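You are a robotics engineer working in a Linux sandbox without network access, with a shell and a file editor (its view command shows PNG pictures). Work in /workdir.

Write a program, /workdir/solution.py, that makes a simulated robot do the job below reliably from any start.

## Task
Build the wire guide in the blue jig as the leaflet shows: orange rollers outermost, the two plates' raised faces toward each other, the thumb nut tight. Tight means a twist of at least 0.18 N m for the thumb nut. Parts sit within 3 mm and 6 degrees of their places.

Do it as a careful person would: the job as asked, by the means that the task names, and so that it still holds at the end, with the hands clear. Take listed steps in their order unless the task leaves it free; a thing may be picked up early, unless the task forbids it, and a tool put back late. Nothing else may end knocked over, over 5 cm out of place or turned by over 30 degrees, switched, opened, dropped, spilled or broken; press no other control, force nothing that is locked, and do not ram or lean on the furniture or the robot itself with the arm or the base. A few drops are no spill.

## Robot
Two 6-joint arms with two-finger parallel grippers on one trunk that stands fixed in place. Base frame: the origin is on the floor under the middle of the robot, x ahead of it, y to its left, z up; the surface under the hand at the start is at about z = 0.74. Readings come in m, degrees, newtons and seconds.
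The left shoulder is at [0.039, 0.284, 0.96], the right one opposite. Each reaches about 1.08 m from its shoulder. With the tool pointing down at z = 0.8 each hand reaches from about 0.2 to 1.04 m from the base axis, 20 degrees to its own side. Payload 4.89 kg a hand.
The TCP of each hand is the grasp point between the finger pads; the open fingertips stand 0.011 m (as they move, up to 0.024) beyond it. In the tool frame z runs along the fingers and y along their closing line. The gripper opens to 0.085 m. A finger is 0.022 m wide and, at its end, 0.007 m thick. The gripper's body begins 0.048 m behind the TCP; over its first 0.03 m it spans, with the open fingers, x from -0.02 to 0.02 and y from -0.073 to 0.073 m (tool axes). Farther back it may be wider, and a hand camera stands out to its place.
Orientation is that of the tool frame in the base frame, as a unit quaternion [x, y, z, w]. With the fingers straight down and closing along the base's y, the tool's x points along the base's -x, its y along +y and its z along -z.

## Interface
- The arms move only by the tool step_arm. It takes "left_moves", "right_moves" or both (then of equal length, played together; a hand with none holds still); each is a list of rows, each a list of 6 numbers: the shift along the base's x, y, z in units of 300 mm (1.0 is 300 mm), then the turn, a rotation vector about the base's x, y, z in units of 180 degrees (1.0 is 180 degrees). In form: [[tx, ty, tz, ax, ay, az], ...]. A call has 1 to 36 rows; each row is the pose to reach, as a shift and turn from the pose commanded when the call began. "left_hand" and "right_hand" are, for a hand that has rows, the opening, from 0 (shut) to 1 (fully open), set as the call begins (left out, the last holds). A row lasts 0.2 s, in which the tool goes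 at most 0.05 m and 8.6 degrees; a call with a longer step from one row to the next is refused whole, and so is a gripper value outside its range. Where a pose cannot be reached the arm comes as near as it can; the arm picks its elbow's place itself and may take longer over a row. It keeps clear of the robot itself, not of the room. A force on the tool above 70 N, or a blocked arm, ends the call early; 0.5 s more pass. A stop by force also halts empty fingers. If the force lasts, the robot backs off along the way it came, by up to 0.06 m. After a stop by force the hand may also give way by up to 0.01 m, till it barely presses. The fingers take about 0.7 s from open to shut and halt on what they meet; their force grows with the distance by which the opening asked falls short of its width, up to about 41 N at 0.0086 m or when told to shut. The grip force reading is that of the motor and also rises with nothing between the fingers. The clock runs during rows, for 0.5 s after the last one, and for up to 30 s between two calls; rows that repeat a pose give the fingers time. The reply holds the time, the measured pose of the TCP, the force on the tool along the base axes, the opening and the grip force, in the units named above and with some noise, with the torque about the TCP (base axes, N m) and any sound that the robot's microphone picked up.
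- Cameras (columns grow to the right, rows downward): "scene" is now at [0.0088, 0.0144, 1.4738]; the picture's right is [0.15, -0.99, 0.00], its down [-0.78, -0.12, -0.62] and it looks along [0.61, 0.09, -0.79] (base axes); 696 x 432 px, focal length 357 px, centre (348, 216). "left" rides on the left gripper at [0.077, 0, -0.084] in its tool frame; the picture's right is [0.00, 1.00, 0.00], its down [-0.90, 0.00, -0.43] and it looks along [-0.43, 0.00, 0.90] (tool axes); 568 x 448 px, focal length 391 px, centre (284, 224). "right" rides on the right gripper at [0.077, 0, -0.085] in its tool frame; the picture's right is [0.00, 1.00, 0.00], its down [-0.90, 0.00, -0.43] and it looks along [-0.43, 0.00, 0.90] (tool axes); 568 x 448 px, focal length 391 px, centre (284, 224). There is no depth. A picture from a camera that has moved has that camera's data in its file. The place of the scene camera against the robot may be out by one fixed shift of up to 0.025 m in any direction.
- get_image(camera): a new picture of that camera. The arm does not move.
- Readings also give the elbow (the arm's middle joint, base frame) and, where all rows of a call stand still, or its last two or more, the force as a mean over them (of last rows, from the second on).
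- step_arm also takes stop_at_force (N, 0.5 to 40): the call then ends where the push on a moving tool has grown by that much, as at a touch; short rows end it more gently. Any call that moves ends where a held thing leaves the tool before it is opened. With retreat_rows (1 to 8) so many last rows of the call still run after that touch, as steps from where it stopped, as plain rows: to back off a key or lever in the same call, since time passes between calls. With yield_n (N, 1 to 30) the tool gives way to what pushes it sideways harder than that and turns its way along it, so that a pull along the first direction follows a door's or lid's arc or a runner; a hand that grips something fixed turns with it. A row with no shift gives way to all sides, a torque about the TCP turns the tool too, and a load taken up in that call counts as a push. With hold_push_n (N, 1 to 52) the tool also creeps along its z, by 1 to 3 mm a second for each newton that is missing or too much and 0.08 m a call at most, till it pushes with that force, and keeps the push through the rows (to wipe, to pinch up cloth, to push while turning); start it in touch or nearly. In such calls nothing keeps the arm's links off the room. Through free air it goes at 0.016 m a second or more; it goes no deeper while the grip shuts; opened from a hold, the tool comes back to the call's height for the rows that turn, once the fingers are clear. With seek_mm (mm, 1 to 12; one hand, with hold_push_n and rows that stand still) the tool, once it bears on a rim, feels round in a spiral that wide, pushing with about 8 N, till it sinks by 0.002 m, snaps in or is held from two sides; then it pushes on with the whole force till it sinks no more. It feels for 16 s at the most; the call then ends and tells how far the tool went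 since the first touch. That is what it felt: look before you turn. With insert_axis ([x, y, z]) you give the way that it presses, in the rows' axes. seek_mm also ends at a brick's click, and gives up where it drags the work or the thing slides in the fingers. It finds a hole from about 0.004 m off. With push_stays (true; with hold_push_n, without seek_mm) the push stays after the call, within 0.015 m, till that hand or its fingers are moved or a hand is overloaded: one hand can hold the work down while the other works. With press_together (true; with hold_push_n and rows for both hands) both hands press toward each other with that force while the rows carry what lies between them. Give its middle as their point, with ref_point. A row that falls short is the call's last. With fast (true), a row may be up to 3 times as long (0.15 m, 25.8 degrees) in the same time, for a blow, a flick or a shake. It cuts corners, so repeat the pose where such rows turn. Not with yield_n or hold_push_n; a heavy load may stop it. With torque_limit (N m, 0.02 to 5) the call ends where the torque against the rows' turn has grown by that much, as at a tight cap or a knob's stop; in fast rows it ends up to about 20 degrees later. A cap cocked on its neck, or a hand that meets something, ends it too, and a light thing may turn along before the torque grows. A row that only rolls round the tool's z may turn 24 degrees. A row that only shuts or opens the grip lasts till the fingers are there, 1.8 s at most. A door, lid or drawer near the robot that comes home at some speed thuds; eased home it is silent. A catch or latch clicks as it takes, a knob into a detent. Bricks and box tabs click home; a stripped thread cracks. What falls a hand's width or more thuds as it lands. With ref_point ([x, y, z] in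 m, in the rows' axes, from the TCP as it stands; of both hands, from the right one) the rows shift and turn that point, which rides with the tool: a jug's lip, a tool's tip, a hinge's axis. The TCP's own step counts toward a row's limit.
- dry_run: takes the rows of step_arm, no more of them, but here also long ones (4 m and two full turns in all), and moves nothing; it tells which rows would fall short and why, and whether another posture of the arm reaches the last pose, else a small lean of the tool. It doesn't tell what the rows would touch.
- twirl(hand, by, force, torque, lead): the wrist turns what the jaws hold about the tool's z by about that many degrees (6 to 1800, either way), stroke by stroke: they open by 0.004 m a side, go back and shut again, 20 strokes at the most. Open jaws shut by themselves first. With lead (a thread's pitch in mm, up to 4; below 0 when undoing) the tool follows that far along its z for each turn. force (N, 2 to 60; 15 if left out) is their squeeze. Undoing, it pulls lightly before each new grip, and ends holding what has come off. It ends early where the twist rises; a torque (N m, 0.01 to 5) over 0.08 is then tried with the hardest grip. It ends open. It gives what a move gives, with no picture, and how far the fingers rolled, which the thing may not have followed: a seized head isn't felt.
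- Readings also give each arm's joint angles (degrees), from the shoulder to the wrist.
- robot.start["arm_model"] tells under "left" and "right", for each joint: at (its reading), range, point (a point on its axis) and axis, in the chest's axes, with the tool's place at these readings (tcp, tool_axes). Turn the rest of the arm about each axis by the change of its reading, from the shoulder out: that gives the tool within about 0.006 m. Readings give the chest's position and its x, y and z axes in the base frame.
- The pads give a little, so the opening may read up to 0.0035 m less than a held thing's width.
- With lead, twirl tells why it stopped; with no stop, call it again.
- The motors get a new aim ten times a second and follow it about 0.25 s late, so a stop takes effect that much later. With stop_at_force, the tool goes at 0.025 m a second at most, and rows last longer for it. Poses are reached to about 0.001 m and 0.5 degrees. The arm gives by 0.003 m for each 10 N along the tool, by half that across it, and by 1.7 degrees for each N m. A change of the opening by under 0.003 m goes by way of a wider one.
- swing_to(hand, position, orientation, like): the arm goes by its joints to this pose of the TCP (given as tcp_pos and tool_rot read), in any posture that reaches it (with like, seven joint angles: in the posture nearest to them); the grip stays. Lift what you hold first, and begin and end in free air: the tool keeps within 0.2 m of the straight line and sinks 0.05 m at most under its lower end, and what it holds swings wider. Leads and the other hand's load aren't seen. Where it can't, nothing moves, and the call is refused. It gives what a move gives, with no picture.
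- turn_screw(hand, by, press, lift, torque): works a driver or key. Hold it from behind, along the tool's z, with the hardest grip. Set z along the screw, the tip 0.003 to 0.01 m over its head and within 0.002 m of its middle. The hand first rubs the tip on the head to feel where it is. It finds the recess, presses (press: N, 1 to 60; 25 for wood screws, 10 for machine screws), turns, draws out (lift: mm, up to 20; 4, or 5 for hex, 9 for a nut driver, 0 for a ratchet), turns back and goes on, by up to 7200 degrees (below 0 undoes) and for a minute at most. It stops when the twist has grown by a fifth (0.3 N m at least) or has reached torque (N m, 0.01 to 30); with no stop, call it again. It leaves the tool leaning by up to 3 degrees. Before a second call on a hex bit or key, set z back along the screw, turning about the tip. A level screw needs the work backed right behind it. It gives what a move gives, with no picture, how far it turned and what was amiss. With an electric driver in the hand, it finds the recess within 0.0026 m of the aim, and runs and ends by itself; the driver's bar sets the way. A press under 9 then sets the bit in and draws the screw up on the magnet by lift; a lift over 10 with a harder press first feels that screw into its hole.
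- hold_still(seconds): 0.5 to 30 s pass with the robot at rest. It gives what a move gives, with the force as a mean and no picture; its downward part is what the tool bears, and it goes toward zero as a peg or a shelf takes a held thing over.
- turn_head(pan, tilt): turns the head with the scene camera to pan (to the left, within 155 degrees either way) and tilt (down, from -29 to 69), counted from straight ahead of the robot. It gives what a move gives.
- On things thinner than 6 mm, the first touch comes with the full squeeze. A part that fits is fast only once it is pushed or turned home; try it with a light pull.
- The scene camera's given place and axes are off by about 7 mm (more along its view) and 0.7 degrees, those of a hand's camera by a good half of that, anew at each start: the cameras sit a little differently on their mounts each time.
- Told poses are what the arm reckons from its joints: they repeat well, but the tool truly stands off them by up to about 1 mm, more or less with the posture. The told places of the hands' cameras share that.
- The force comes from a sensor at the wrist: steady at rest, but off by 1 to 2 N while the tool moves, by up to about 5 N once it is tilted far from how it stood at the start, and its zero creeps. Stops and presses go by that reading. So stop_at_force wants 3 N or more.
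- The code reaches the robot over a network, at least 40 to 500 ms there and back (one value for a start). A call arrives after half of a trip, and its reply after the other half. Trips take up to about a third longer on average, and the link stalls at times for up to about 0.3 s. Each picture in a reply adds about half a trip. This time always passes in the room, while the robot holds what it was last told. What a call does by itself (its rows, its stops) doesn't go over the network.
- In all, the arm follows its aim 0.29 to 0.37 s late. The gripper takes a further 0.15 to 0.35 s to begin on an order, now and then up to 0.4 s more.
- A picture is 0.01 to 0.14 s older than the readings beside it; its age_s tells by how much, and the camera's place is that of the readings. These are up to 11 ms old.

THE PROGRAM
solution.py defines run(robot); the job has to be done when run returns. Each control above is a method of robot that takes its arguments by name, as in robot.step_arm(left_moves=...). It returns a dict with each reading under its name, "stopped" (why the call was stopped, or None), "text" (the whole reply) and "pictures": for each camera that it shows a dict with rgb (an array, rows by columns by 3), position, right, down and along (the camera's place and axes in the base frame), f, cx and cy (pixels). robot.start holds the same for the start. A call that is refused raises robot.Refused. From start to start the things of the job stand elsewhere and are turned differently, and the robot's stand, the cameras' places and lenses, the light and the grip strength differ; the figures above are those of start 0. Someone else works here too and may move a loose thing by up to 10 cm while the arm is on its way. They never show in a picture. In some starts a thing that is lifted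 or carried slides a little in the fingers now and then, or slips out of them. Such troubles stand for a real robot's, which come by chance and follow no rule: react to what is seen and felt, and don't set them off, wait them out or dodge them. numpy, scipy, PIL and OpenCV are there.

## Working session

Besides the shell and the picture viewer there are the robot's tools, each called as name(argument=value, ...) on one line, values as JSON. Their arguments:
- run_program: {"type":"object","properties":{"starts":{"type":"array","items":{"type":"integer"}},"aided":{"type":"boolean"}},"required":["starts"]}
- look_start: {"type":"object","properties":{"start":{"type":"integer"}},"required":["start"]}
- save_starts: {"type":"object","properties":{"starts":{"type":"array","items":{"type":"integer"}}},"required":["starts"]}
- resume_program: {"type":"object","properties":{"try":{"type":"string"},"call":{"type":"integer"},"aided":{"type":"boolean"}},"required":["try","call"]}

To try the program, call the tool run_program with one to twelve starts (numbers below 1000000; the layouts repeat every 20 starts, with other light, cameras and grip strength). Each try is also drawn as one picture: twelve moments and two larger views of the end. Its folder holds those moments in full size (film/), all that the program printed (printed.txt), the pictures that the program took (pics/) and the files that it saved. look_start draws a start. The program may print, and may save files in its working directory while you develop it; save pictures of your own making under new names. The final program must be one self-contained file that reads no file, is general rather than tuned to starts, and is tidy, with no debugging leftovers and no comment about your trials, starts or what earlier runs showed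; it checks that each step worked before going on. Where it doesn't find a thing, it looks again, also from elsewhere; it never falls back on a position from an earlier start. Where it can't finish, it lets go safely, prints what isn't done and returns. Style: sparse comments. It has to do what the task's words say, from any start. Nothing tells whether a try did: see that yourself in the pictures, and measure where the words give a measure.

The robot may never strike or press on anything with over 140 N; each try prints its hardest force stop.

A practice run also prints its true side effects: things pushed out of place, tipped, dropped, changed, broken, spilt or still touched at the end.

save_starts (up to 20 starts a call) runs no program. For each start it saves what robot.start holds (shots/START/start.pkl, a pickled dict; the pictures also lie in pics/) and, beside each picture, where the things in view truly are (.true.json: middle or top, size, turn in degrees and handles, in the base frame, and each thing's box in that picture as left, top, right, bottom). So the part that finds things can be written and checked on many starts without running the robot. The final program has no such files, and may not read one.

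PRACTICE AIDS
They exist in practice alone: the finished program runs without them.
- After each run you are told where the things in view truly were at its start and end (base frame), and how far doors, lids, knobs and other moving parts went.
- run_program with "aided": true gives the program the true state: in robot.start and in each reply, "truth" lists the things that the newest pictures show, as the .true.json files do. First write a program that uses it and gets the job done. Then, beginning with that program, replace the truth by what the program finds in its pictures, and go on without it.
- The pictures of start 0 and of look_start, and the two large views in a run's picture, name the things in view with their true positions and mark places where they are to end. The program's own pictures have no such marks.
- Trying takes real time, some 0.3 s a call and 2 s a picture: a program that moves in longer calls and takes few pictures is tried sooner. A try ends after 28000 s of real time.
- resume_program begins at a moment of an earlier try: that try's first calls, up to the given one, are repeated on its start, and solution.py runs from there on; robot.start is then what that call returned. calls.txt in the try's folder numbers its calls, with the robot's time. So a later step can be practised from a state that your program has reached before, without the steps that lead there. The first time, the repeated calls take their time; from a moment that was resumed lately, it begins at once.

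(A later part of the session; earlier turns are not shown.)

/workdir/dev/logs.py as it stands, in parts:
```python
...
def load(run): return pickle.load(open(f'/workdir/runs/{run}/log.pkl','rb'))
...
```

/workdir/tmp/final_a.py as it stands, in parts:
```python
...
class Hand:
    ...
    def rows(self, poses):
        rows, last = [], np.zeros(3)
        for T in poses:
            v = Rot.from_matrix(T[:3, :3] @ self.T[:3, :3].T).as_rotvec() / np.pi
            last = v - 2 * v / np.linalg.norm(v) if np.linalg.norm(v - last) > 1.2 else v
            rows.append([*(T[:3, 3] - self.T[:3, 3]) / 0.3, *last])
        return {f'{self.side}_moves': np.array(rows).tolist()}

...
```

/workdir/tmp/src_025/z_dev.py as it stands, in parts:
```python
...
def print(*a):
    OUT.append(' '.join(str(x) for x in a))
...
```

run_program(starts=[1000,1001,1002,1003,1004,1005,1006,1007,1008,1009])

```text
start 1000: the program ran to its end; ended at 612 s after 287 calls; force stops 0; side effects: none; picture: runs/025_start1000/film.png
truly, at the start (base frame, m): square head bolt middle [0.741, -0.061, 0.783], turned -82.0 degrees; rail plate middle [0.48, 0.071, 0.746], turned -39.0 degrees; rail plate middle [0.68, 0.378, 0.746], turned -86.0 degrees; axle pin middle [0.746, -0.101, 0.769], turned -82.0 degrees; orange roller middle [0.631, -0.194, 0.752], turned 94.0 degrees; axle pin middle [0.752, -0.141, 0.769], turned -82.0 degrees; white roller middle [0.611, 0.244, 0.752], turned 40.0 degrees; axle pin middle [0.758, -0.18, 0.769], turned -82.0 degrees; white roller middle [0.762, 0.13, 0.752], turned -55.0 degrees; axle pin middle [0.764, -0.22, 0.769], turned -82.0 degrees; orange roller middle [0.795, 0.058, 0.752], turned 30.0 degrees; spacer middle [0.552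, -0.173, 0.753], turned -125.0 degrees; thumb nut middle [0.831, -0.184, 0.748], turned -77.0 degrees; axle stand middle [0.752, -0.141, 0.75], turned -82.0 degrees; leaflet middle [0.94, 0.086, 0.873], turned -94.0 degrees
truly, at the end (base frame, m): rail plate middle [0.66, 0.13, 0.762], turned -90.0 degrees; rail plate middle [0.66, 0.13, 0.8], turned -90.0 degrees; axle pin middle [0.66, 0.096, 0.781], turned -126.0 degrees; axle pin middle [0.66, 0.118, 0.781], turned -127.0 degrees; axle pin middle [0.66, 0.138, 0.781], turned -127.0 degrees; spacer middle [0.66, 0.17, 0.781], turned -167.0 degrees; thumb nut middle [0.66, 0.171, 0.814], turned 169.0 degrees
The wire guide is built and the thumb nut is tight.

start 1001: the program ran to its end; ended at 783 s after 324 calls; force stops 0; side effects: none; picture: runs/025_start1001/film.png
truly, at the start (base frame, m): square head bolt middle [0.735, -0.077, 0.783], turned -79.0 degrees; rail plate middle [0.573, 0.284, 0.746], turned 103.0 degrees; rail plate middle [0.684, 0.357, 0.746], turned -110.0 degrees; axle pin middle [0.742, -0.117, 0.769], turned -79.0 degrees; orange roller middle [0.82, -0.231, 0.752], turned -74.0 degrees; axle pin middle [0.749, -0.156, 0.769], turned -79.0 degrees; white roller middle [0.504, -0.143, 0.752], turned 103.0 degrees; axle pin middle [0.757, -0.195, 0.769], turned -79.0 degrees; white roller middle [0.676, -0.149, 0.752], turned -110.0 degrees; axle pin middle [0.764, -0.235, 0.769], turned -79.0 degrees; orange roller middle [0.782, 0.185, 0.752], turned -47.0 degrees; spacer middle [0.556, 0.146, 0.753], turned -18.0 degrees; thumb nut middle [0.449, 0.041, 0.748], turned -165.0 degrees; axle stand middle [0.749, -0.156, 0.75], turned -79.0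 degrees; leaflet middle [0.941, 0.054, 0.873], turned -86.0 degrees
truly, at the end (base frame, m): rail plate middle [0.66, 0.08, 0.762], turned -90.0 degrees; rail plate middle [0.66, 0.08, 0.8], turned -90.0 degrees; axle pin middle [0.66, 0.046, 0.781], turned -127.0 degrees; axle pin middle [0.66, 0.068, 0.781], turned -127.0 degrees; axle pin middle [0.66, 0.088, 0.781], turned -129.0 degrees; spacer middle [0.66, 0.12, 0.781], turned -60.0 degrees; thumb nut middle [0.66, 0.121, 0.814], turned 79.0 degrees
The wire guide is built and the thumb nut is tight.

start 1002: the program ran to its end; ended at 604 s after 315 calls; force stops 0; side effects: none; picture: runs/025_start1002/film.png
truly, at the start (base frame, m): square head bolt middle [0.774, -0.029, 0.783], turned -96.0 degrees; rail plate middle [0.555, 0.306, 0.746], turned 98.0 degrees; rail plate middle [0.774, 0.44, 0.746], turned -109.0 degrees; axle pin middle [0.77, -0.068, 0.769], turned -96.0 degrees; orange roller middle [0.857, -0.145, 0.752], turned 67.0 degrees; axle pin middle [0.767, -0.108, 0.769], turned -96.0 degrees; white roller middle [0.604, 0.182, 0.752], turned -161.0 degrees; axle pin middle [0.763, -0.148, 0.769], turned -96.0 degrees; white roller middle [0.515, -0.024, 0.752], turned -36.0 degrees; axle pin middle [0.759, -0.188, 0.769], turned -96.0 degrees; orange roller middle [0.648, 0.052, 0.752], turned -99.0 degrees; spacer middle [0.697, 0.019, 0.753], turned 85.0 degrees; thumb nut middle [0.665, -0.105, 0.748], turned -67.0 degrees; axle stand middle [0.767, -0.108, 0.75], turned -96.0 degrees; leaflet middle [0.965, 0.112, 0.873], turned -97.0 degrees
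truly, at the end (base frame, m): rail plate middle [0.71, 0.18, 0.762], turned -90.0 degrees; rail plate middle [0.71, 0.18, 0.8], turned -90.0 degrees; axle pin middle [0.71, 0.188, 0.781], turned -138.0 degrees; spacer middle [0.71, 0.22, 0.781], turned 43.0 degrees; thumb nut middle [0.71, 0.221, 0.814], turned -178.0 degrees
The wire guide is built and the thumb nut is tight.

start 1003: the program ran to its end; ended at 932 s after 444 calls; force stops 0; side effects: none; picture: runs/025_start1003/film.png
truly, at the start (base frame, m): square head bolt middle [0.696, 0.086, 0.783], turned -85.0 degrees; rail plate middle [0.455, 0.172, 0.746], turned 169.0 degrees; rail plate middle [0.536, 0.449, 0.746], turned -83.0 degrees; axle pin middle [0.699, 0.046, 0.769], turned -85.0 degrees; orange roller middle [0.501, -0.057, 0.752], turned -175.0 degrees; axle pin middle [0.702, 0.006, 0.769], turned -85.0 degrees; white roller middle [0.809, -0.13, 0.752], turned 68.0 degrees; white roller middle [0.482, -0.007, 0.752], turned 41.0 degrees; axle pin middle [0.709, -0.074, 0.769], turned -85.0 degrees; orange roller middle [0.585, 0.052, 0.752], turned 5.0 degrees; spacer middle [0.586, -0.116, 0.753], turned 110.0 degrees; thumb nut middle [0.693, 0.156, 0.748], turned -17.0 degrees; axle stand middle [0.702, 0.006, 0.75], turned -85.0 degrees; leaflet middle [0.859, 0.127, 0.873], turned -88.0 degrees
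truly, at the end (base frame, m): rail plate middle [0.61, 0.23, 0.762], turned -90.0 degrees; rail plate middle [0.61, 0.23, 0.8], turned -90.0 degrees; axle pin middle [0.61, 0.175, 0.781], turned -132.0 degrees; axle pin middle [0.61, 0.196, 0.781], turned -133.0 degrees; axle pin middle [0.61, 0.218, 0.781], turned -132.0 degrees; axle pin middle [0.61, 0.238, 0.781], turned -133.0 degrees; orange roller middle [0.61, 0.175, 0.78], turned -41.0 degrees; spacer middle [0.61, 0.271, 0.781], turned 54.0 degrees; thumb nut middle [0.61, 0.271, 0.814], turned -130.0 degrees
Looking again: the bolt slipped out.
Looking again: the fingers met something on the way to the white roller.
Looking again: the orange roller slipped out.
The wire guide is built and the thumb nut is tight.

start 1004: the program ran to its end; ended at 564 s after 275 calls; force stops 0; side effects: none; picture: runs/025_start1004/film.png
truly, at the start (base frame, m): square head bolt middle [0.762, -0.016, 0.783], turned -89.0 degrees; rail plate middle [0.594, 0.39, 0.746], turned 154.0 degrees; rail plate middle [0.768, 0.42, 0.746], turned -90.0 degrees; axle pin middle [0.763, -0.056, 0.769], turned -89.0 degrees; orange roller middle [0.667, 0.296, 0.752], turned 1.0 degrees; axle pin middle [0.764, -0.096, 0.769], turned -89.0 degrees; white roller middle [0.845, 0.262, 0.752], turned 143.0 degrees; axle pin middle [0.764, -0.136, 0.769], turned -89.0 degrees; white roller middle [0.681, 0.238, 0.752], turned 141.0 degrees; axle pin middle [0.765, -0.176, 0.769], turned -89.0 degrees; orange roller middle [0.864, 0.138, 0.752], turned 148.0 degrees; spacer middle [0.643, 0.109, 0.753], turned -64.0 degrees; thumb nut middle [0.581, -0.144, 0.748], turned 99.0 degrees; axle stand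 middle [0.764, -0.096, 0.75], turned -89.0 degrees
truly, at the end (base frame, m): rail plate middle [0.76, 0.18, 0.762], turned -90.0 degrees; rail plate middle [0.76, 0.18, 0.8], turned -90.0 degrees; axle pin middle [0.76, 0.146, 0.781], turned -132.0 degrees; axle pin middle [0.76, 0.168, 0.781], turned -132.0 degrees; axle pin middle [0.76, 0.188, 0.781], turned -132.0 degrees; spacer middle [0.76, 0.221, 0.781], turned -109.0 degrees; thumb nut middle [0.76, 0.22, 0.814], turned -12.0 degrees
The wire guide is built and the thumb nut is tight.

start 1005: the program ran to its end; ended at 665 s after 314 calls; force stops 0; side effects: none; picture: runs/025_start1005/film.png
truly, at the start (base frame, m): square head bolt middle [0.637, -0.115, 0.783], turned -101.0 degrees; rail plate middle [0.451, 0.286, 0.746], turned -84.0 degrees; rail plate middle [0.687, 0.281, 0.746], turned -110.0 degrees; axle pin middle [0.63, -0.155, 0.769], turned -101.0 degrees; orange roller middle [0.686, -0.096, 0.752], turned -38.0 degrees; axle pin middle [0.622, -0.194, 0.769], turned -101.0 degrees; white roller middle [0.528, 0.195, 0.752], turned -6.0 degrees; axle pin middle [0.615, -0.233, 0.769], turned -101.0 degrees; white roller middle [0.833, -0.113, 0.752], turned -106.0 degrees; axle pin middle [0.608, -0.273, 0.769], turned -101.0 degrees; orange roller middle [0.381, -0.109, 0.752], turned 52.0 degrees; spacer middle [0.538, -0.132, 0.753], turned 165.0 degrees; thumb nut middle [0.73, 0.168, 0.748], turned 177.0 degrees; axle stand middle [0.622, -0.194, 0.75], turned -101.0 degrees; leaflet middle [0.892, 0.155, 0.873], turned -94.0 degrees
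truly, at the end (base frame, m): rail plate middle [0.61, 0.08, 0.762], turned -90.0 degrees; rail plate middle [0.61, 0.08, 0.8], turned -90.0 degrees; axle pin middle [0.61, 0.025, 0.781], turned -145.0 degrees; axle pin middle [0.61, 0.046, 0.781], turned -144.0 degrees; axle pin middle [0.61, 0.068, 0.781], turned -144.0 degrees; axle pin middle [0.61, 0.088, 0.781], turned -143.0 degrees; spacer middle [0.61, 0.12, 0.781], turned 121.0 degrees; thumb nut middle [0.61, 0.121, 0.814], turned 62.0 degrees
The wire guide is built and the thumb nut is tight.

start 1006: the program ran to its end; ended at 859 s after 478 calls; force stops 0; side effects: none; picture: runs/025_start1006/film.png
truly, at the start (base frame, m): square head bolt middle [0.773, 0.082, 0.783], turned -120.0 degrees; rail plate middle [0.536, 0.234, 0.746], turned -88.0 degrees; rail plate middle [0.778, 0.353, 0.746], turned -78.0 degrees; axle pin middle [0.754, 0.048, 0.769], turned -120.0 degrees; orange roller middle [0.581, -0.119, 0.752], turned -139.0 degrees; axle pin middle [0.734, 0.013, 0.769], turned -120.0 degrees; white roller middle [0.779, 0.194, 0.752], turned -137.0 degrees; axle pin middle [0.714, -0.022, 0.769], turned -120.0 degrees; white roller middle [0.433, 0.139, 0.752], turned 70.0 degrees; axle pin middle [0.694, -0.057, 0.769], turned -120.0 degrees; orange roller middle [0.507, 0.018, 0.752], turned 19.0 degrees; spacer middle [0.687, -0.122, 0.753], turned 24.0 degrees; thumb nut middle [0.465, -0.041, 0.748], turned -67.0 degrees; axle stand middle [0.734, 0.013, 0.75], turned -120.0 degrees
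truly, at the end (base frame, m): rail plate middle [0.66, 0.18, 0.762], turned -90.0 degrees; rail plate middle [0.66, 0.18, 0.8], turned -90.0 degrees; axle pin middle [0.66, 0.188, 0.781], turned -162.0 degrees; spacer middle [0.66, 0.22, 0.781], turned -20.0 degrees; thumb nut middle [0.66, 0.221, 0.814], turned -48.0 degrees
Looking again: the orange roller slipped out.
Looking again: the thumb nut slipped out.
Looking again: the thumb nut slipped out.
The wire guide is built and the thumb nut is tight.

start 1007: the program ran to its end; ended at 706 s after 300 calls; force stops 0; side effects: none; picture: runs/025_start1007/film.png
truly, at the start (base frame, m): square head bolt middle [0.68, 0.065, 0.783], turned -90.0 degrees; rail plate middle [0.457, 0.232, 0.746], turned 49.0 degrees; rail plate middle [0.692, 0.465, 0.746], turned -90.0 degrees; axle pin middle [0.68, 0.025, 0.769], turned -90.0 degrees; orange roller middle [0.561, -0.078, 0.752], turned 43.0 degrees; axle pin middle [0.68, -0.015, 0.769], turned -90.0 degrees; white roller middle [0.477, 0.054, 0.752], turned 130.0 degrees; axle pin middle [0.68, -0.055, 0.769], turned -90.0 degrees; white roller middle [0.626, -0.058, 0.752], turned 131.0 degrees; axle pin middle [0.68, -0.095, 0.769], turned -90.0 degrees; orange roller middle [0.73, -0.082, 0.752], turned 84.0 degrees; spacer middle [0.574, 0.06, 0.753], turned -13.0 degrees; thumb nut middle [0.839, -0.027, 0.748], turned 164.0 degrees; leaflet middle [0.853, 0.233, 0.873], turned -82.0 degrees; axle stand middle [0.68, -0.015, 0.75], turned -90.0 degrees
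truly, at the end (base frame, m): rail plate middle [0.61, 0.23, 0.762], turned -90.0 degrees; rail plate middle [0.61, 0.23, 0.8], turned -90.0 degrees; axle pin middle [0.61, 0.196, 0.781], turned -132.0 degrees; axle pin middle [0.61, 0.218, 0.781], turned -132.0 degrees; axle pin middle [0.61, 0.238, 0.781], turned -134.0 degrees; spacer middle [0.61, 0.271, 0.781], turned -54.0 degrees; thumb nut middle [0.61, 0.271, 0.814], turned -55.0 degrees
The wire guide is built and the thumb nut is tight.

start 1008: the program ran to its end; ended at 660 s after 299 calls; force stops 0; side effects: none; picture: runs/025_start1008/film.png
truly, at the start (base frame, m): square head bolt middle [0.776, 0.081, 0.783], turned -90.0 degrees; rail plate middle [0.558, 0.231, 0.746], turned 159.0 degrees; rail plate middle [0.667, 0.459, 0.746], turned -75.0 degrees; axle pin middle [0.776, 0.041, 0.769], turned -90.0 degrees; orange roller middle [0.727, 0.076, 0.752], turned -74.0 degrees; axle pin middle [0.776, 0.001, 0.769], turned -90.0 degrees; white roller middle [0.764, -0.162, 0.752], turned -144.0 degrees; axle pin middle [0.776, -0.039, 0.769], turned -90.0 degrees; white roller middle [0.85, 0.048, 0.752], turned 172.0 degrees; axle pin middle [0.776, -0.079, 0.769], turned -90.0 degrees; orange roller middle [0.718, 0.009, 0.752], turned 108.0 degrees; spacer middle [0.863, -0.065, 0.753], turned 164.0 degrees; thumb nut middle [0.797, 0.265, 0.748], turned -163.0 degrees; axle stand middle [0.776, 0.001, 0.75], turned -90.0 degrees; leaflet middle [0.956, 0.308, 0.873], turned -92.0 degrees
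truly, at the end (base frame, m): rail plate middle [0.71, 0.23, 0.762], turned -90.0 degrees; rail plate middle [0.71, 0.23, 0.8], turned -90.0 degrees; axle pin middle [0.71, 0.196, 0.781], turned -132.0 degrees; axle pin middle [0.71, 0.218, 0.781], turned -133.0 degrees; axle pin middle [0.71, 0.238, 0.781], turned -131.0 degrees; spacer middle [0.71, 0.27, 0.781], turned 126.0 degrees; thumb nut middle [0.71, 0.271, 0.814], turned 88.0 degrees
The wire guide is built and the thumb nut is tight.

start 1009: the program ran to its end; ended at 695 s after 287 calls; force stops 0; side effects: none; picture: runs/025_start1009/film.png
truly, at the start (base frame, m): square head bolt middle [0.838, 0.035, 0.783], turned -89.0 degrees; rail plate middle [0.549, 0.31, 0.746], turned -70.0 degrees; rail plate middle [0.672, 0.438, 0.746], turned -129.0 degrees; axle pin middle [0.838, -0.005, 0.769], turned -89.0 degrees; orange roller middle [0.883, -0.014, 0.752], turned 171.0 degrees; axle pin middle [0.839, -0.045, 0.769], turned -89.0 degrees; white roller middle [0.846, 0.22, 0.752], turned 51.0 degrees; axle pin middle [0.839, -0.085, 0.769], turned -89.0 degrees; white roller middle [0.685, 0.285, 0.752], turned 128.0 degrees; axle pin middle [0.839, -0.125, 0.769], turned -89.0 degrees; orange roller middle [0.667, 0.141, 0.752], turned -84.0 degrees; spacer middle [0.848, 0.275, 0.753], turned -99.0 degrees; thumb nut middle [0.685, 0.098, 0.748], turned 169.0 degrees; axle stand middle [0.839, -0.045, 0.75], turned -89.0 degrees
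truly, at the end (base frame, m): rail plate middle [0.76, 0.23, 0.762], turned -90.0 degrees; rail plate middle [0.76, 0.23, 0.8], turned -90.0 degrees; axle pin middle [0.76, 0.196, 0.781], turned -131.0 degrees; axle pin middle [0.76, 0.218, 0.781], turned -132.0 degrees; axle pin middle [0.76, 0.238, 0.781], turned -132.0 degrees; spacer middle [0.76, 0.271, 0.781], turned -144.0 degrees; thumb nut middle [0.76, 0.27, 0.814], turned 54.0 degrees
The wire guide is built and the thumb nut is tight.
```

```bash
cd /workdir; ls runs/025_start1000/film; python3 -c "
from PIL import Image; import glob
for f in sorted(glob.glob('runs/025_start1000/film/*'))[-3:]+['runs/025_start1000/film.png']: print(f, Image.open(f).size)"; ls runs/025_start1000/pics | tail -8
```

```text
00_0s.png
01_25s.png
02_53s.png
03_76s.png
04_102s.png
05_133s.png
06_176s.png
07_218s.png
08_269s.png
09_338s.png
10_419s.png
11_612s.png
runs/025_start1000/film/09_338s.png (640, 400)
runs/025_start1000/film/10_419s.png (640, 400)
runs/025_start1000/film/11_612s.png (640, 400)
runs/025_start1000/film.png (1280, 1000)
317_left.json
317_left.png
323_left.json
323_left.png
326_left.json
326_left.png
329_left.json
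329_left.png
```

View /workdir/runs/025_start1003/film.png

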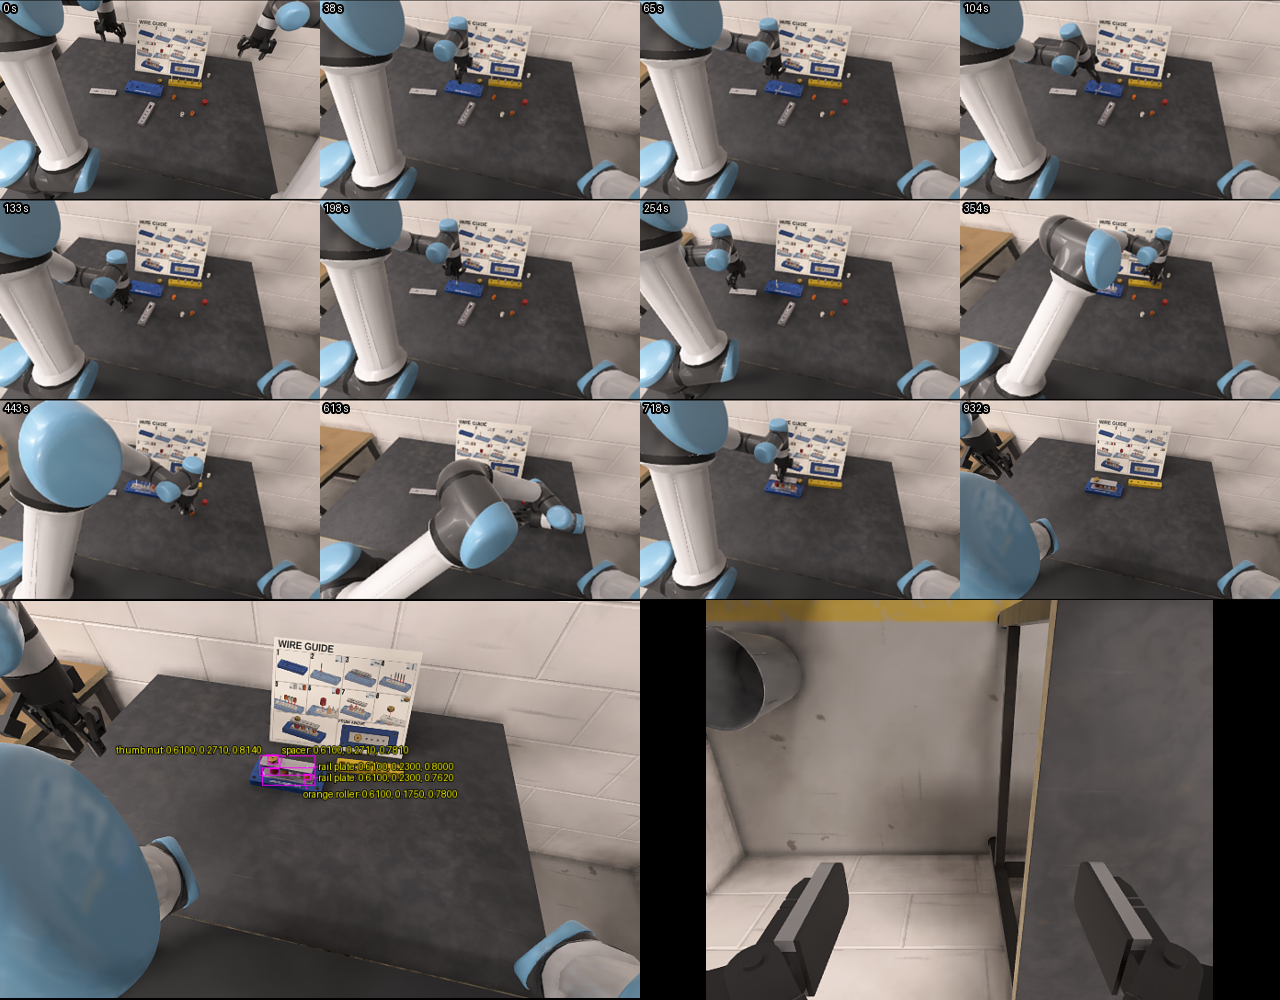

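```bash
cd /workdir && cat > dev/ends.py <<'P'
import sys,glob,json,numpy as np,cv2
run=sys.argv[1]; rows=[]
dirs=sorted(glob.glob(f'/workdir/runs/{run}_start*'))
for d in dirs:
    fs=sorted(glob.glob(d+'/pics/*_left.png'),key=lambda f:int(f.split('/')[-1].split('_')[0]))
    # the last picture that shows much orange beside blue and red (rollers and spacer on, before the upper plate)
    best=None
    for f in fs[::-1][:60]:
        im=cv2.imread(f); h,s,v=cv2.split(cv2.cvtColor(im,cv2.COLOR_BGR2HSV))
        o=((h>6)&(h<16)&(s>150)&(v>70)).sum(); r=(((h<4)|(h>174))&(s>130)&(v>50)).sum(); b=((h>100)&(h<125)&(s>110)).sum()
        sc=min(o,r*0.6) if b>12000 else 0
        if best is None or sc>best[0]: best=(sc,f)
    end=cv2.imread(sorted(glob.glob(d+'/film/*'))[-1]); h,s,v=cv2.split(cv2.cvtColor(end,cv2.COLOR_BGR2HSV))
    r=np.argwhere(((h<4)|(h>174))&(s>130)&(v>40)); b=((h>105)&(h<122)&(s>150)).astype(np.uint8)
    n,l,st,c=cv2.connectedComponentsWithStats(cv2.dilate(b,np.ones((5,5),np.uint8))); k=[i for i in range(1,n) if 400<st[i,4]<5000]
    k=max(k,key=lambda i:c[i,1]) if k else 0; x,y=c[k]
    M=np.array([[3,0,130-3*x],[0,3,110-3*y]]); e=cv2.warpAffine(end,M,(260,205),flags=cv2.INTER_CUBIC)
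    a=cv2.resize(cv2.imread(best[1]),(260,205),interpolation=cv2.INTER_AREA); z=cv2.resize(cv2.imread(fs[-1]),(260,205),interpolation=cv2.INTER_AREA)
    cv2.putText(a,d.split('start')[-1],(3,15),0,0.55,(0,255,0),2); rows.append(np.hstack([a,z,e]))
if len(rows)%2: rows.append(rows[0]*0)
cv2.imwrite('/workdir/tmp/m.png',np.hstack([np.vstack(rows[:len(rows)//2]),np.vstack(rows[len(rows)//2:])]))
P
python3 dev/ends.py 025
```

```text
(no output)
```

View /workdir/tmp/m.png

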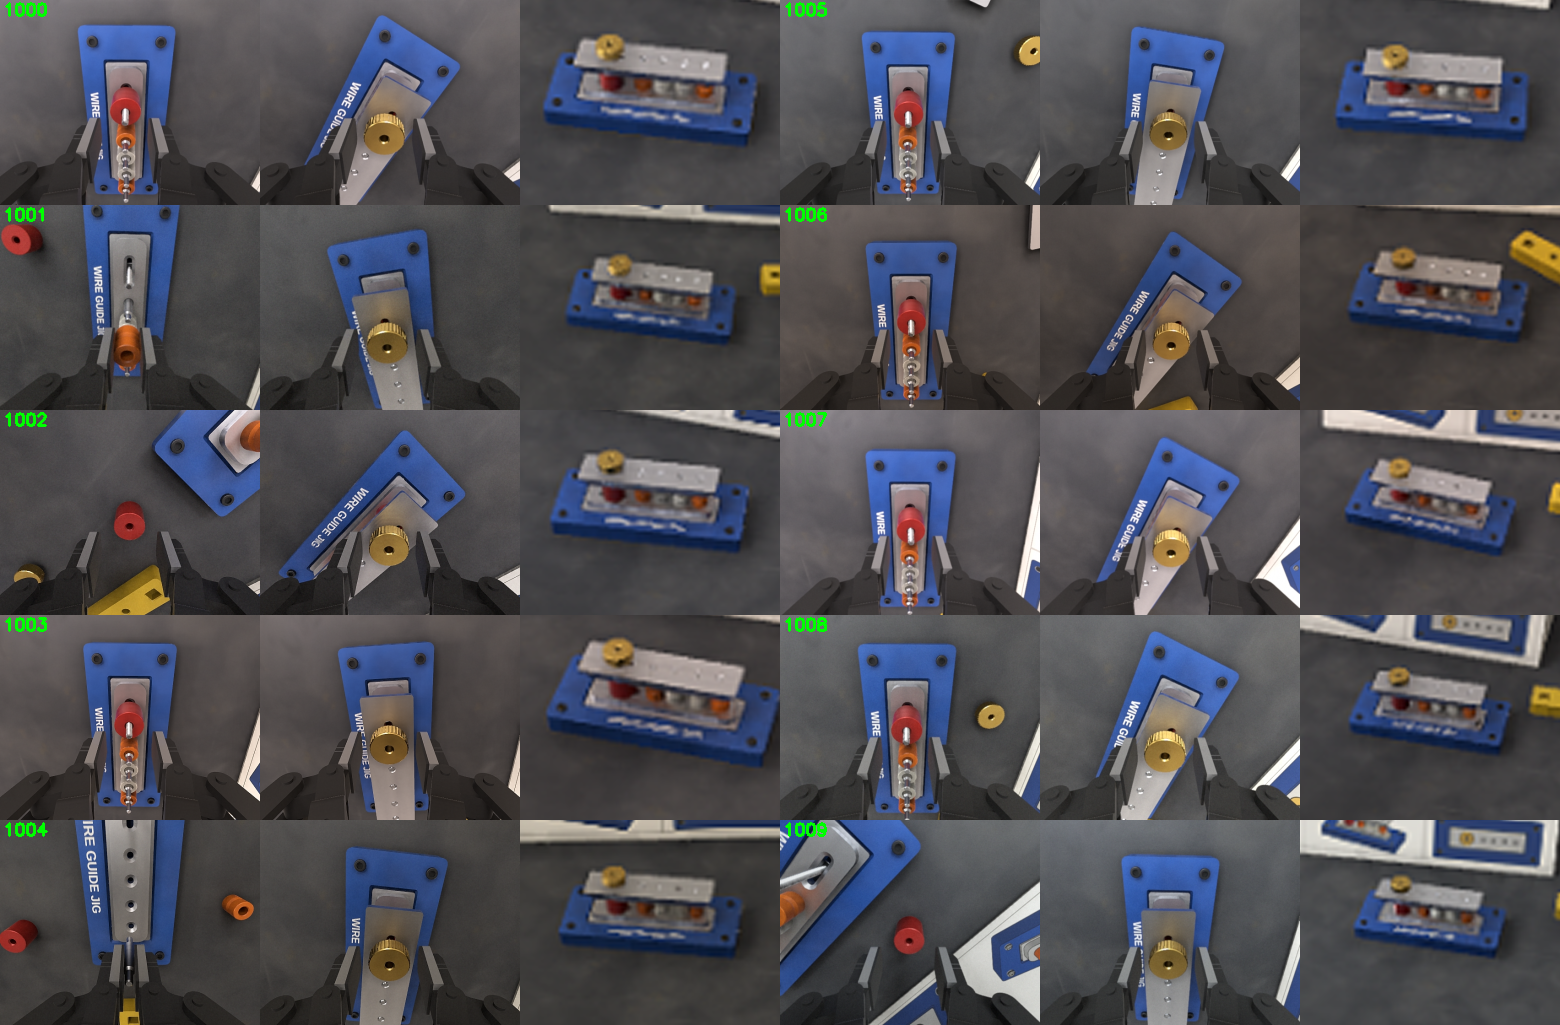

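```bash
cd /workdir && cat runs/025_start1003/printed.txt; python3 - <<'P'
import glob,json,cv2,numpy as np
d='runs/025_start1003'
t={int(l.split()[0]):float(l.split()[1]) for l in open(d+'/calls.txt')}
fs=sorted(glob.glob(d+'/pics/*_left.png'),key=lambda f:int(f.split('/')[-1].split('_')[0]))
for i,f in enumerate(fs):
    j=json.load(open(f[:-4]+'.json'))
    if 55<i<95: print(i,f.split('/')[-1],np.round(j['position'],3))
P
```

```text
Looking again: the bolt slipped out.
Looking again: the fingers met something on the way to the white roller.
Looking again: the orange roller slipped out.
The wire guide is built and the thumb nut is tight.
56 250_left.png [0.61  0.296 0.93 ]
57 254_left.png [0.534 0.232 0.955]
58 257_left.png [ 0.651 -0.02   0.934]
59 264_left.png [0.611 0.316 0.921]
60 270_left.png [0.61  0.316 0.932]
61 273_left.png [0.533 0.253 0.955]
62 276_left.png [0.53  0.107 0.892]
63 284_left.png [0.61  0.252 0.942]
64 289_left.png [0.61  0.253 0.925]
65 292_left.png [0.427 0.049 0.893]
66 300_left.png [0.611 0.274 0.941]
67 305_left.png [0.61  0.273 0.926]
68 308_left.png [ 0.715 -0.156  0.877]
69 314_left.png [0.508 0.38  1.119]
70 316_left.png [0.273 0.381 1.134]
71 318_left.png [0.272 0.101 1.134]
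72 320_left.png [ 0.272 -0.178  1.134]
73 322_left.png [ 0.51  -0.179  1.119]
74 324_left.png [0.509 0.101 1.119]
75 327_left.png [ 0.572 -0.005  0.936]
76 331_left.png [ 0.698 -0.136  0.857]
77 343_left.png [0.548 0.049 0.893]
78 351_left.png [0.61  0.297 0.941]
79 356_left.png [0.61  0.297 0.926]
80 359_left.png [ 0.445 -0.001  0.893]
81 368_left.png [0.508 0.377 1.118]
82 370_left.png [0.273 0.38  1.134]
83 372_left.png [0.273 0.1   1.135]
84 374_left.png [ 0.273 -0.178  1.134]
85 376_left.png [ 0.509 -0.178  1.119]
86 378_left.png [0.509 0.101 1.118]
87 382_left.png [ 0.572 -0.005  0.936]
88 385_left.png [ 0.458 -0.094  0.921]
89 388_left.png [ 0.454 -0.027  0.935]
90 391_left.png [0.401 0.063 0.895]
91 394_left.png [0.485 0.056 0.921]
92 397_left.png [0.414 0.065 0.843]
93 410_left.png [0.426 0.017 0.892]
94 417_left.png [0.61  0.316 0.94 ]
```

run_program(starts=[1010,1011,1012,1013,1014,1015,1016,1017,1018,1019])

```text
start 1010: the program ran to its end; ended at 581 s after 287 calls; force stops 0; side effects: none; picture: runs/026_start1010/film.png
truly, at the start (base frame, m): rail plate middle [0.552, 0.415, 0.746], turned 147.0 degrees; rail plate middle [0.78, 0.393, 0.746], turned -116.0 degrees; orange roller middle [0.795, 0.151, 0.752], turned 103.0 degrees; axle pin middle [0.767, -0.099, 0.769], turned -89.0 degrees; white roller middle [0.622, -0.086, 0.752], turned -159.0 degrees; axle pin middle [0.767, -0.139, 0.769], turned -89.0 degrees; white roller middle [0.813, -0.035, 0.752], turned 127.0 degrees; axle pin middle [0.767, -0.179, 0.769], turned -89.0 degrees; orange roller middle [0.811, -0.206, 0.752], turned 95.0 degrees; spacer middle [0.776, 0.088, 0.753], turned 132.0 degrees; thumb nut middle [0.561, 0.192, 0.748],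 turned 106.0 degrees; leaflet middle [0.955, 0.234, 0.873], turned -90.0 degrees; axle stand middle [0.767, -0.099, 0.75], turned -89.0 degrees
truly, at the end (base frame, m): rail plate middle [0.71, 0.18, 0.762], turned -90.0 degrees; rail plate middle [0.71, 0.18, 0.8], turned -90.0 degrees; axle pin middle [0.71, 0.188, 0.781], turned -132.0 degrees; spacer middle [0.71, 0.221, 0.781], turned 69.0 degrees; thumb nut middle [0.71, 0.221, 0.814], turned -3.0 degrees
The wire guide is built and the thumb nut is tight.

start 1011: the program ran to its end; ended at 630 s after 275 calls; force stops 0; side effects: none; picture: runs/026_start1011/film.png
truly, at the start (base frame, m): square head bolt middle [0.615, 0.029, 0.783], turned -77.0 degrees; rail plate middle [0.52, 0.35, 0.746], turned -128.0 degrees; rail plate middle [0.667, 0.37, 0.746], turned -64.0 degrees; axle pin middle [0.624, -0.01, 0.769], turned -77.0 degrees; orange roller middle [0.675, 0.175, 0.752], turned -61.0 degrees; axle pin middle [0.633, -0.049, 0.769], turned -77.0 degrees; white roller middle [0.517, 0.082, 0.752], turned -155.0 degrees; axle pin middle [0.641, -0.088, 0.769], turned -77.0 degrees; white roller middle [0.502, -0.055, 0.752], turned -110.0 degrees; axle pin middle [0.65, -0.127, 0.769], turned -77.0 degrees; orange roller middle [0.688, -0.197, 0.752], turned 103.0 degrees; spacer middle [0.722, -0.076, 0.753], turned -99.0 degrees; thumb nut middle [0.641, -0.245, 0.748], turned -133.0 degrees; leaflet middle [0.877, 0.167, 0.873], turned -95.0 degrees; axle stand middle [0.633, -0.049, 0.75], turned -77.0 degrees
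truly, at the end (base frame, m): rail plate middle [0.61, 0.18, 0.762], turned -90.0 degrees; rail plate middle [0.61, 0.18, 0.8], turned -90.0 degrees; axle pin middle [0.61, 0.146, 0.781], turned -121.0 degrees; axle pin middle [0.61, 0.168, 0.781], turned -120.0 degrees; axle pin middle [0.61, 0.188, 0.781], turned -121.0 degrees; spacer middle [0.61, 0.22, 0.781], turned -144.0 degrees; thumb nut middle [0.61, 0.221, 0.814], turned 124.0 degrees
The wire guide is built and the thumb nut is tight.

start 1012: the program ran to its end; ended at 634 s after 287 calls; force stops 0; side effects: none; picture: runs/026_start1012/film.png
truly, at the start (base frame, m): square head bolt middle [0.645, -0.008, 0.783], turned -91.0 degrees; rail plate middle [0.468, 0.316, 0.746], turned -78.0 degrees; rail plate middle [0.574, 0.33, 0.746], turned -80.0 degrees; axle pin middle [0.644, -0.048, 0.769], turned -91.0 degrees; orange roller middle [0.729, 0.177, 0.752], turned -68.0 degrees; axle pin middle [0.644, -0.088, 0.769], turned -91.0 degrees; white roller middle [0.478, 0.03, 0.752], turned 108.0 degrees; axle pin middle [0.643, -0.128, 0.769], turned -91.0 degrees; white roller middle [0.716, 0.041, 0.752], turned 140.0 degrees; axle pin middle [0.643, -0.168, 0.769], turned -91.0 degrees; orange roller middle [0.372, -0.06, 0.752], turned -57.0 degrees; spacer middle [0.434, 0.002, 0.753], turned -153.0 degrees; thumb nut middle [0.808, -0.234, 0.748], turned -136.0 degrees; axle stand middle [0.644, -0.088, 0.75], turned -91.0 degrees; leaflet middle [0.862, 0.046, 0.873], turned -92.0 degrees
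truly, at the end (base frame, m): rail plate middle [0.61, 0.13, 0.762], turned -90.0 degrees; rail plate middle [0.61, 0.13, 0.8], turned -90.0 degrees; white roller middle [0.61, 0.118, 0.78], turned 63.0 degrees; axle pin middle [0.61, 0.138, 0.781], turned -138.0 degrees; spacer middle [0.61, 0.17, 0.781], turned 163.0 degrees; thumb nut middle [0.61, 0.171, 0.814], turned 101.0 degrees
The wire guide is built and the thumb nut is tight.

start 1013: the program ran to its end; ended at 645 s after 275 calls; force stops 0; side effects: none; picture: runs/026_start1013/film.png
truly, at the start (base frame, m): square head bolt middle [0.61, 0.079, 0.783], turned -93.0 degrees; rail plate middle [0.429, 0.448, 0.746], turned -47.0 degrees; rail plate middle [0.571, 0.481, 0.746], turned -68.0 degrees; axle pin middle [0.608, 0.039, 0.769], turned -93.0 degrees; orange roller middle [0.714, 0.278, 0.752], turned 53.0 degrees; axle pin middle [0.606, -0.001, 0.769], turned -93.0 degrees; white roller middle [0.376, 0.215, 0.752], turned 75.0 degrees; axle pin middle [0.604, -0.04, 0.769], turned -93.0 degrees; white roller middle [0.693, 0.159, 0.752], turned -5.0 degrees; axle pin middle [0.602, -0.08, 0.769], turned -93.0 degrees; orange roller middle [0.682, -0.071, 0.752], turned 126.0 degrees; spacer middle [0.482, 0.263, 0.753], turned -25.0 degrees; thumb nut middle [0.515, -0.035, 0.748], turned -48.0 degrees; leaflet middle [0.871, 0.275, 0.873], turned -94.0 degrees; axle stand middle [0.606, -0.001, 0.75], turned -93.0 degrees
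truly, at the end (base frame, m): square head bolt middle [0.61, 0.27, 0.782], turned -93.0 degrees; rail plate middle [0.61, 0.23, 0.762], turned -90.0 degrees; rail plate middle [0.61, 0.23, 0.8], turned -90.0 degrees; axle pin middle [0.61, 0.196, 0.781], turned -137.0 degrees; axle pin middle [0.61, 0.218, 0.781], turned -137.0 degrees; axle pin middle [0.61, 0.238, 0.781], turned -138.0 degrees; spacer middle [0.61, 0.27, 0.781], turned -70.0 degrees; thumb nut middle [0.61, 0.27, 0.814], turned -163.0 degrees
The wire guide is built and the thumb nut is tight.

start 1014: the program ran to its end; ended at 583 s after 287 calls; force stops 0; side effects: none; picture: runs/026_start1014/film.png
truly, at the start (base frame, m): square head bolt middle [0.757, 0.047, 0.783], turned -71.0 degrees; rail plate middle [0.594, 0.39, 0.746], turned -34.0 degrees; rail plate middle [0.807, 0.37, 0.746], turned -106.0 degrees; axle pin middle [0.77, 0.009, 0.769], turned -71.0 degrees; orange roller middle [0.558, 0.29, 0.752], turned -117.0 degrees; axle pin middle [0.783, -0.029, 0.769], turned -71.0 degrees; white roller middle [0.595, -0.065, 0.752], turned -61.0 degrees; axle pin middle [0.796, -0.067, 0.769], turned -71.0 degrees; white roller middle [0.826, 0.109, 0.752], turned -168.0 degrees; axle pin middle [0.809, -0.104, 0.769], turned -71.0 degrees; orange roller middle [0.611, 0.017, 0.752], turned -83.0 degrees; spacer middle [0.682, -0.02, 0.753], turned 31.0 degrees; thumb nut middle [0.557, 0.218, 0.748], turned 137.0 degrees; axle stand middle [0.783, -0.029, 0.75], turned -71.0 degrees
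truly, at the end (base frame, m): rail plate middle [0.71, 0.18, 0.762], turned -90.0 degrees; rail plate middle [0.71, 0.18, 0.8], turned -90.0 degrees; axle pin middle [0.71, 0.146, 0.781], turned -114.0 degrees; axle pin middle [0.71, 0.168, 0.781], turned -114.0 degrees; axle pin middle [0.71, 0.188, 0.781], turned -113.0 degrees; spacer middle [0.71, 0.22, 0.781], turned -18.0 degrees; thumb nut middle [0.71, 0.221, 0.814], turned 27.0 degrees
The wire guide is built and the thumb nut is tight.

start 1015: the program ran to its end; ended at 588 s after 277 calls; force stops 0; side effects: none; picture: runs/026_start1015/film.png
truly, at the start (base frame, m): square head bolt middle [0.831, -0.07, 0.783], turned -107.0 degrees; rail plate middle [0.547, 0.235, 0.746], turned -90.0 degrees; rail plate middle [0.628, 0.357, 0.746], turned -105.0 degrees; axle pin middle [0.819, -0.108, 0.769], turned -107.0 degrees; orange roller middle [0.848, 0.171, 0.752], turned -38.0 degrees; axle pin middle [0.808, -0.147, 0.769], turned -107.0 degrees; white roller middle [0.623, -0.278, 0.752], turned -104.0 degrees; axle pin middle [0.796, -0.185, 0.769], turned -107.0 degrees; white roller middle [0.741, -0.002, 0.752], turned 108.0 degrees; axle pin middle [0.784, -0.223, 0.769], turned -107.0 degrees; orange roller middle [0.608, -0.099, 0.752], turned 13.0 degrees; spacer middle [0.658, -0.057, 0.753], turned -49.0 degrees; thumb nut middle [0.781, 0.092, 0.748], turned 167.0 degrees
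truly, at the end (base frame, m): rail plate middle [0.71, 0.13, 0.762], turned -90.0 degrees; rail plate middle [0.71, 0.13, 0.8], turned -90.0 degrees; axle pin middle [0.71, 0.096, 0.781], turned -150.0 degrees; axle pin middle [0.71, 0.118, 0.781], turned -150.0 degrees; axle pin middle [0.71, 0.138, 0.781], turned -150.0 degrees; spacer middle [0.71, 0.17, 0.781], turned -90.0 degrees; thumb nut middle [0.71, 0.17, 0.814], turned 31.0 degrees
The wire guide is built and the thumb nut is tight.

start 1016: the program ran to its end; ended at 626 s after 312 calls; force stops 0; side effects: none; picture: runs/026_start1016/film.png
truly, at the start (base frame, m): square head bolt middle [0.667, -0.067, 0.783], turned -87.0 degrees; rail plate middle [0.378, 0.255, 0.746], turned 46.0 degrees; rail plate middle [0.539, 0.396, 0.746], turned -109.0 degrees; axle pin middle [0.669, -0.107, 0.769], turned -87.0 degrees; orange roller middle [0.696, 0.22, 0.752], turned -38.0 degrees; axle pin middle [0.671, -0.147, 0.769], turned -87.0 degrees; white roller middle [0.493, 0.165, 0.752], turned -176.0 degrees; axle pin middle [0.673, -0.187, 0.769], turned -87.0 degrees; white roller middle [0.533, 0.236, 0.752], turned -169.0 degrees; axle pin middle [0.676, -0.227, 0.769], turned -87.0 degrees; orange roller middle [0.47, -0.005, 0.752], turned 157.0 degrees; spacer middle [0.742, -0.214, 0.753], turned -141.0 degrees; thumb nut middle [0.564, -0.191, 0.748], turned 80.0 degrees; axle stand middle [0.671, -0.147, 0.75], turned -87.0 degrees; leaflet middle [0.862, 0.184, 0.873], turned -86.0 degrees
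truly, at the end (base frame, m): rail plate middle [0.61, 0.13, 0.762], turned -90.0 degrees; rail plate middle [0.61, 0.13, 0.8], turned -90.0 degrees; axle pin middle [0.61, 0.096, 0.781], turned -132.0 degrees; axle pin middle [0.61, 0.118, 0.781], turned -133.0 degrees; axle pin middle [0.61, 0.138, 0.781], turned -132.0 degrees; spacer middle [0.61, 0.17, 0.781], turned -176.0 degrees; thumb nut middle [0.61, 0.17, 0.814], turned -27.0 degrees
The wire guide is built and the thumb nut is tight.

start 1017: the program ran to its end; ended at 746 s after 337 calls; force stops 0; side effects: none; picture: runs/026_start1017/film.png
truly, at the start (base frame, m): square head bolt middle [0.731, -0.071, 0.783], turned -91.0 degrees; rail plate middle [0.84, 0.357, 0.746], turned -91.0 degrees; rail plate middle [0.706, 0.35, 0.746], turned -119.0 degrees; axle pin middle [0.73, -0.111, 0.769], turned -91.0 degrees; orange roller middle [0.828, -0.188, 0.752], turned 10.0 degrees; axle pin middle [0.729, -0.151, 0.769], turned -91.0 degrees; white roller middle [0.88, -0.214, 0.752], turned -94.0 degrees; axle pin middle [0.729, -0.191, 0.769], turned -91.0 degrees; white roller middle [0.877, 0.021, 0.752], turned 180.0 degrees; axle pin middle [0.728, -0.23, 0.769], turned -91.0 degrees; orange roller middle [0.784, -0.176, 0.752], turned -131.0 degrees; spacer middle [0.606, 0.156, 0.753], turned 133.0 degrees; thumb nut middle [0.653, -0.043, 0.748], turned 60.0 degrees; axle stand middle [0.729, -0.151, 0.75], turned -91.0 degrees
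truly, at the end (base frame, m): rail plate middle [0.76, 0.08, 0.762], turned -90.0 degrees; rail plate middle [0.76, 0.08, 0.8], turned -90.0 degrees; axle pin middle [0.76, 0.068, 0.781], turned -138.0 degrees; axle pin middle [0.76, 0.088, 0.781], turned -138.0 degrees; spacer middle [0.76, 0.12, 0.781], turned 89.0 degrees; thumb nut middle [0.76, 0.121, 0.814], turned -50.0 degrees
The wire guide is built and the thumb nut is tight.

start 1018: the program ran to its end; ended at 725 s after 313 calls; force stops 0; side effects: none; picture: runs/026_start1018/film.png
truly, at the start (base frame, m): square head bolt middle [0.736, -0.021, 0.783], turned -106.0 degrees; rail plate middle [0.576, 0.324, 0.746], turned -161.0 degrees; rail plate middle [0.75, 0.422, 0.746], turned -57.0 degrees; axle pin middle [0.725, -0.059, 0.769], turned -106.0 degrees; orange roller middle [0.664, 0.166, 0.752], turned -126.0 degrees; axle pin middle [0.714, -0.098, 0.769], turned -106.0 degrees; white roller middle [0.807, -0.126, 0.752], turned -81.0 degrees; axle pin middle [0.703, -0.136, 0.769], turned -106.0 degrees; white roller middle [0.816, -0.065, 0.752], turned -95.0 degrees; axle pin middle [0.692, -0.175, 0.769], turned -106.0 degrees; orange roller middle [0.702, 0.044, 0.752], turned -147.0 degrees; spacer middle [0.899, -0.238, 0.753], turned 106.0 degrees; thumb nut middle [0.839, 0.14, 0.748], turned 13.0 degrees; axle stand middle [0.714, -0.098, 0.75], turned -106.0 degrees
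truly, at the end (base frame, m): rail plate middle [0.76, 0.18, 0.762], turned -90.0 degrees; rail plate middle [0.76, 0.18, 0.8], turned -90.0 degrees; axle pin middle [0.76, 0.125, 0.781], turned -150.0 degrees; axle pin middle [0.76, 0.146, 0.781], turned -150.0 degrees; axle pin middle [0.76, 0.168, 0.781], turned -150.0 degrees; axle pin middle [0.76, 0.188, 0.781], turned -150.0 degrees; spacer middle [0.76, 0.22, 0.781], turned 54.0 degrees; thumb nut middle [0.76, 0.221, 0.814], turned -96.0 degrees
The wire guide is built and the thumb nut is tight.

start 1019: the program ran to its end; ended at 593 s after 275 calls; force stops 0; side effects: none; picture: runs/026_start1019/film.png
truly, at the start (base frame, m): square head bolt middle [0.756, -0.045, 0.783], turned -83.0 degrees; rail plate middle [0.504, 0.256, 0.746], turned 173.0 degrees; rail plate middle [0.755, 0.364, 0.746], turned -90.0 degrees; axle pin middle [0.76, -0.085, 0.769], turned -83.0 degrees; orange roller middle [0.521, -0.206, 0.752], turned 131.0 degrees; axle pin middle [0.765, -0.125, 0.769], turned -83.0 degrees; white roller middle [0.767, 0.163, 0.752], turned 168.0 degrees; axle pin middle [0.77, -0.165, 0.769], turned -83.0 degrees; white roller middle [0.592, -0.013, 0.752], turned -141.0 degrees; axle pin middle [0.775, -0.204, 0.769], turned -83.0 degrees; orange roller middle [0.512, -0.14, 0.752], turned 86.0 degrees; spacer middle [0.633, -0.091, 0.753], turned 166.0 degrees; thumb nut middle [0.521, 0.116, 0.748], turned -70.0 degrees; leaflet middle [0.926, 0.091, 0.873], turned -96.0 degrees; axle stand middle [0.765, -0.125, 0.75], turned -83.0 degrees
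truly, at the end (base frame, m): rail plate middle [0.66, 0.13, 0.762], turned -90.0 degrees; rail plate middle [0.66, 0.129, 0.8], turned -90.0 degrees; axle pin middle [0.66, 0.137, 0.781], turned -127.0 degrees; spacer middle [0.66, 0.17, 0.781], turned 124.0 degrees; thumb nut middle [0.66, 0.171, 0.814], turned 173.0 degrees
The wire guide is built and the thumb nut is tight.
```

```bash
cd /workdir && python3 dev/ends.py 026 && cp tmp/m.png tmp/a.png && python3 - <<'P'
import cv2,numpy as np
d='runs/025_start1003/pics/'
cv2.imwrite('tmp/b.png',np.hstack([cv2.imread(d+f) for f in ('308_left.png','331_left.png','343_left.png')]))
P
```

```text
(no output)
```

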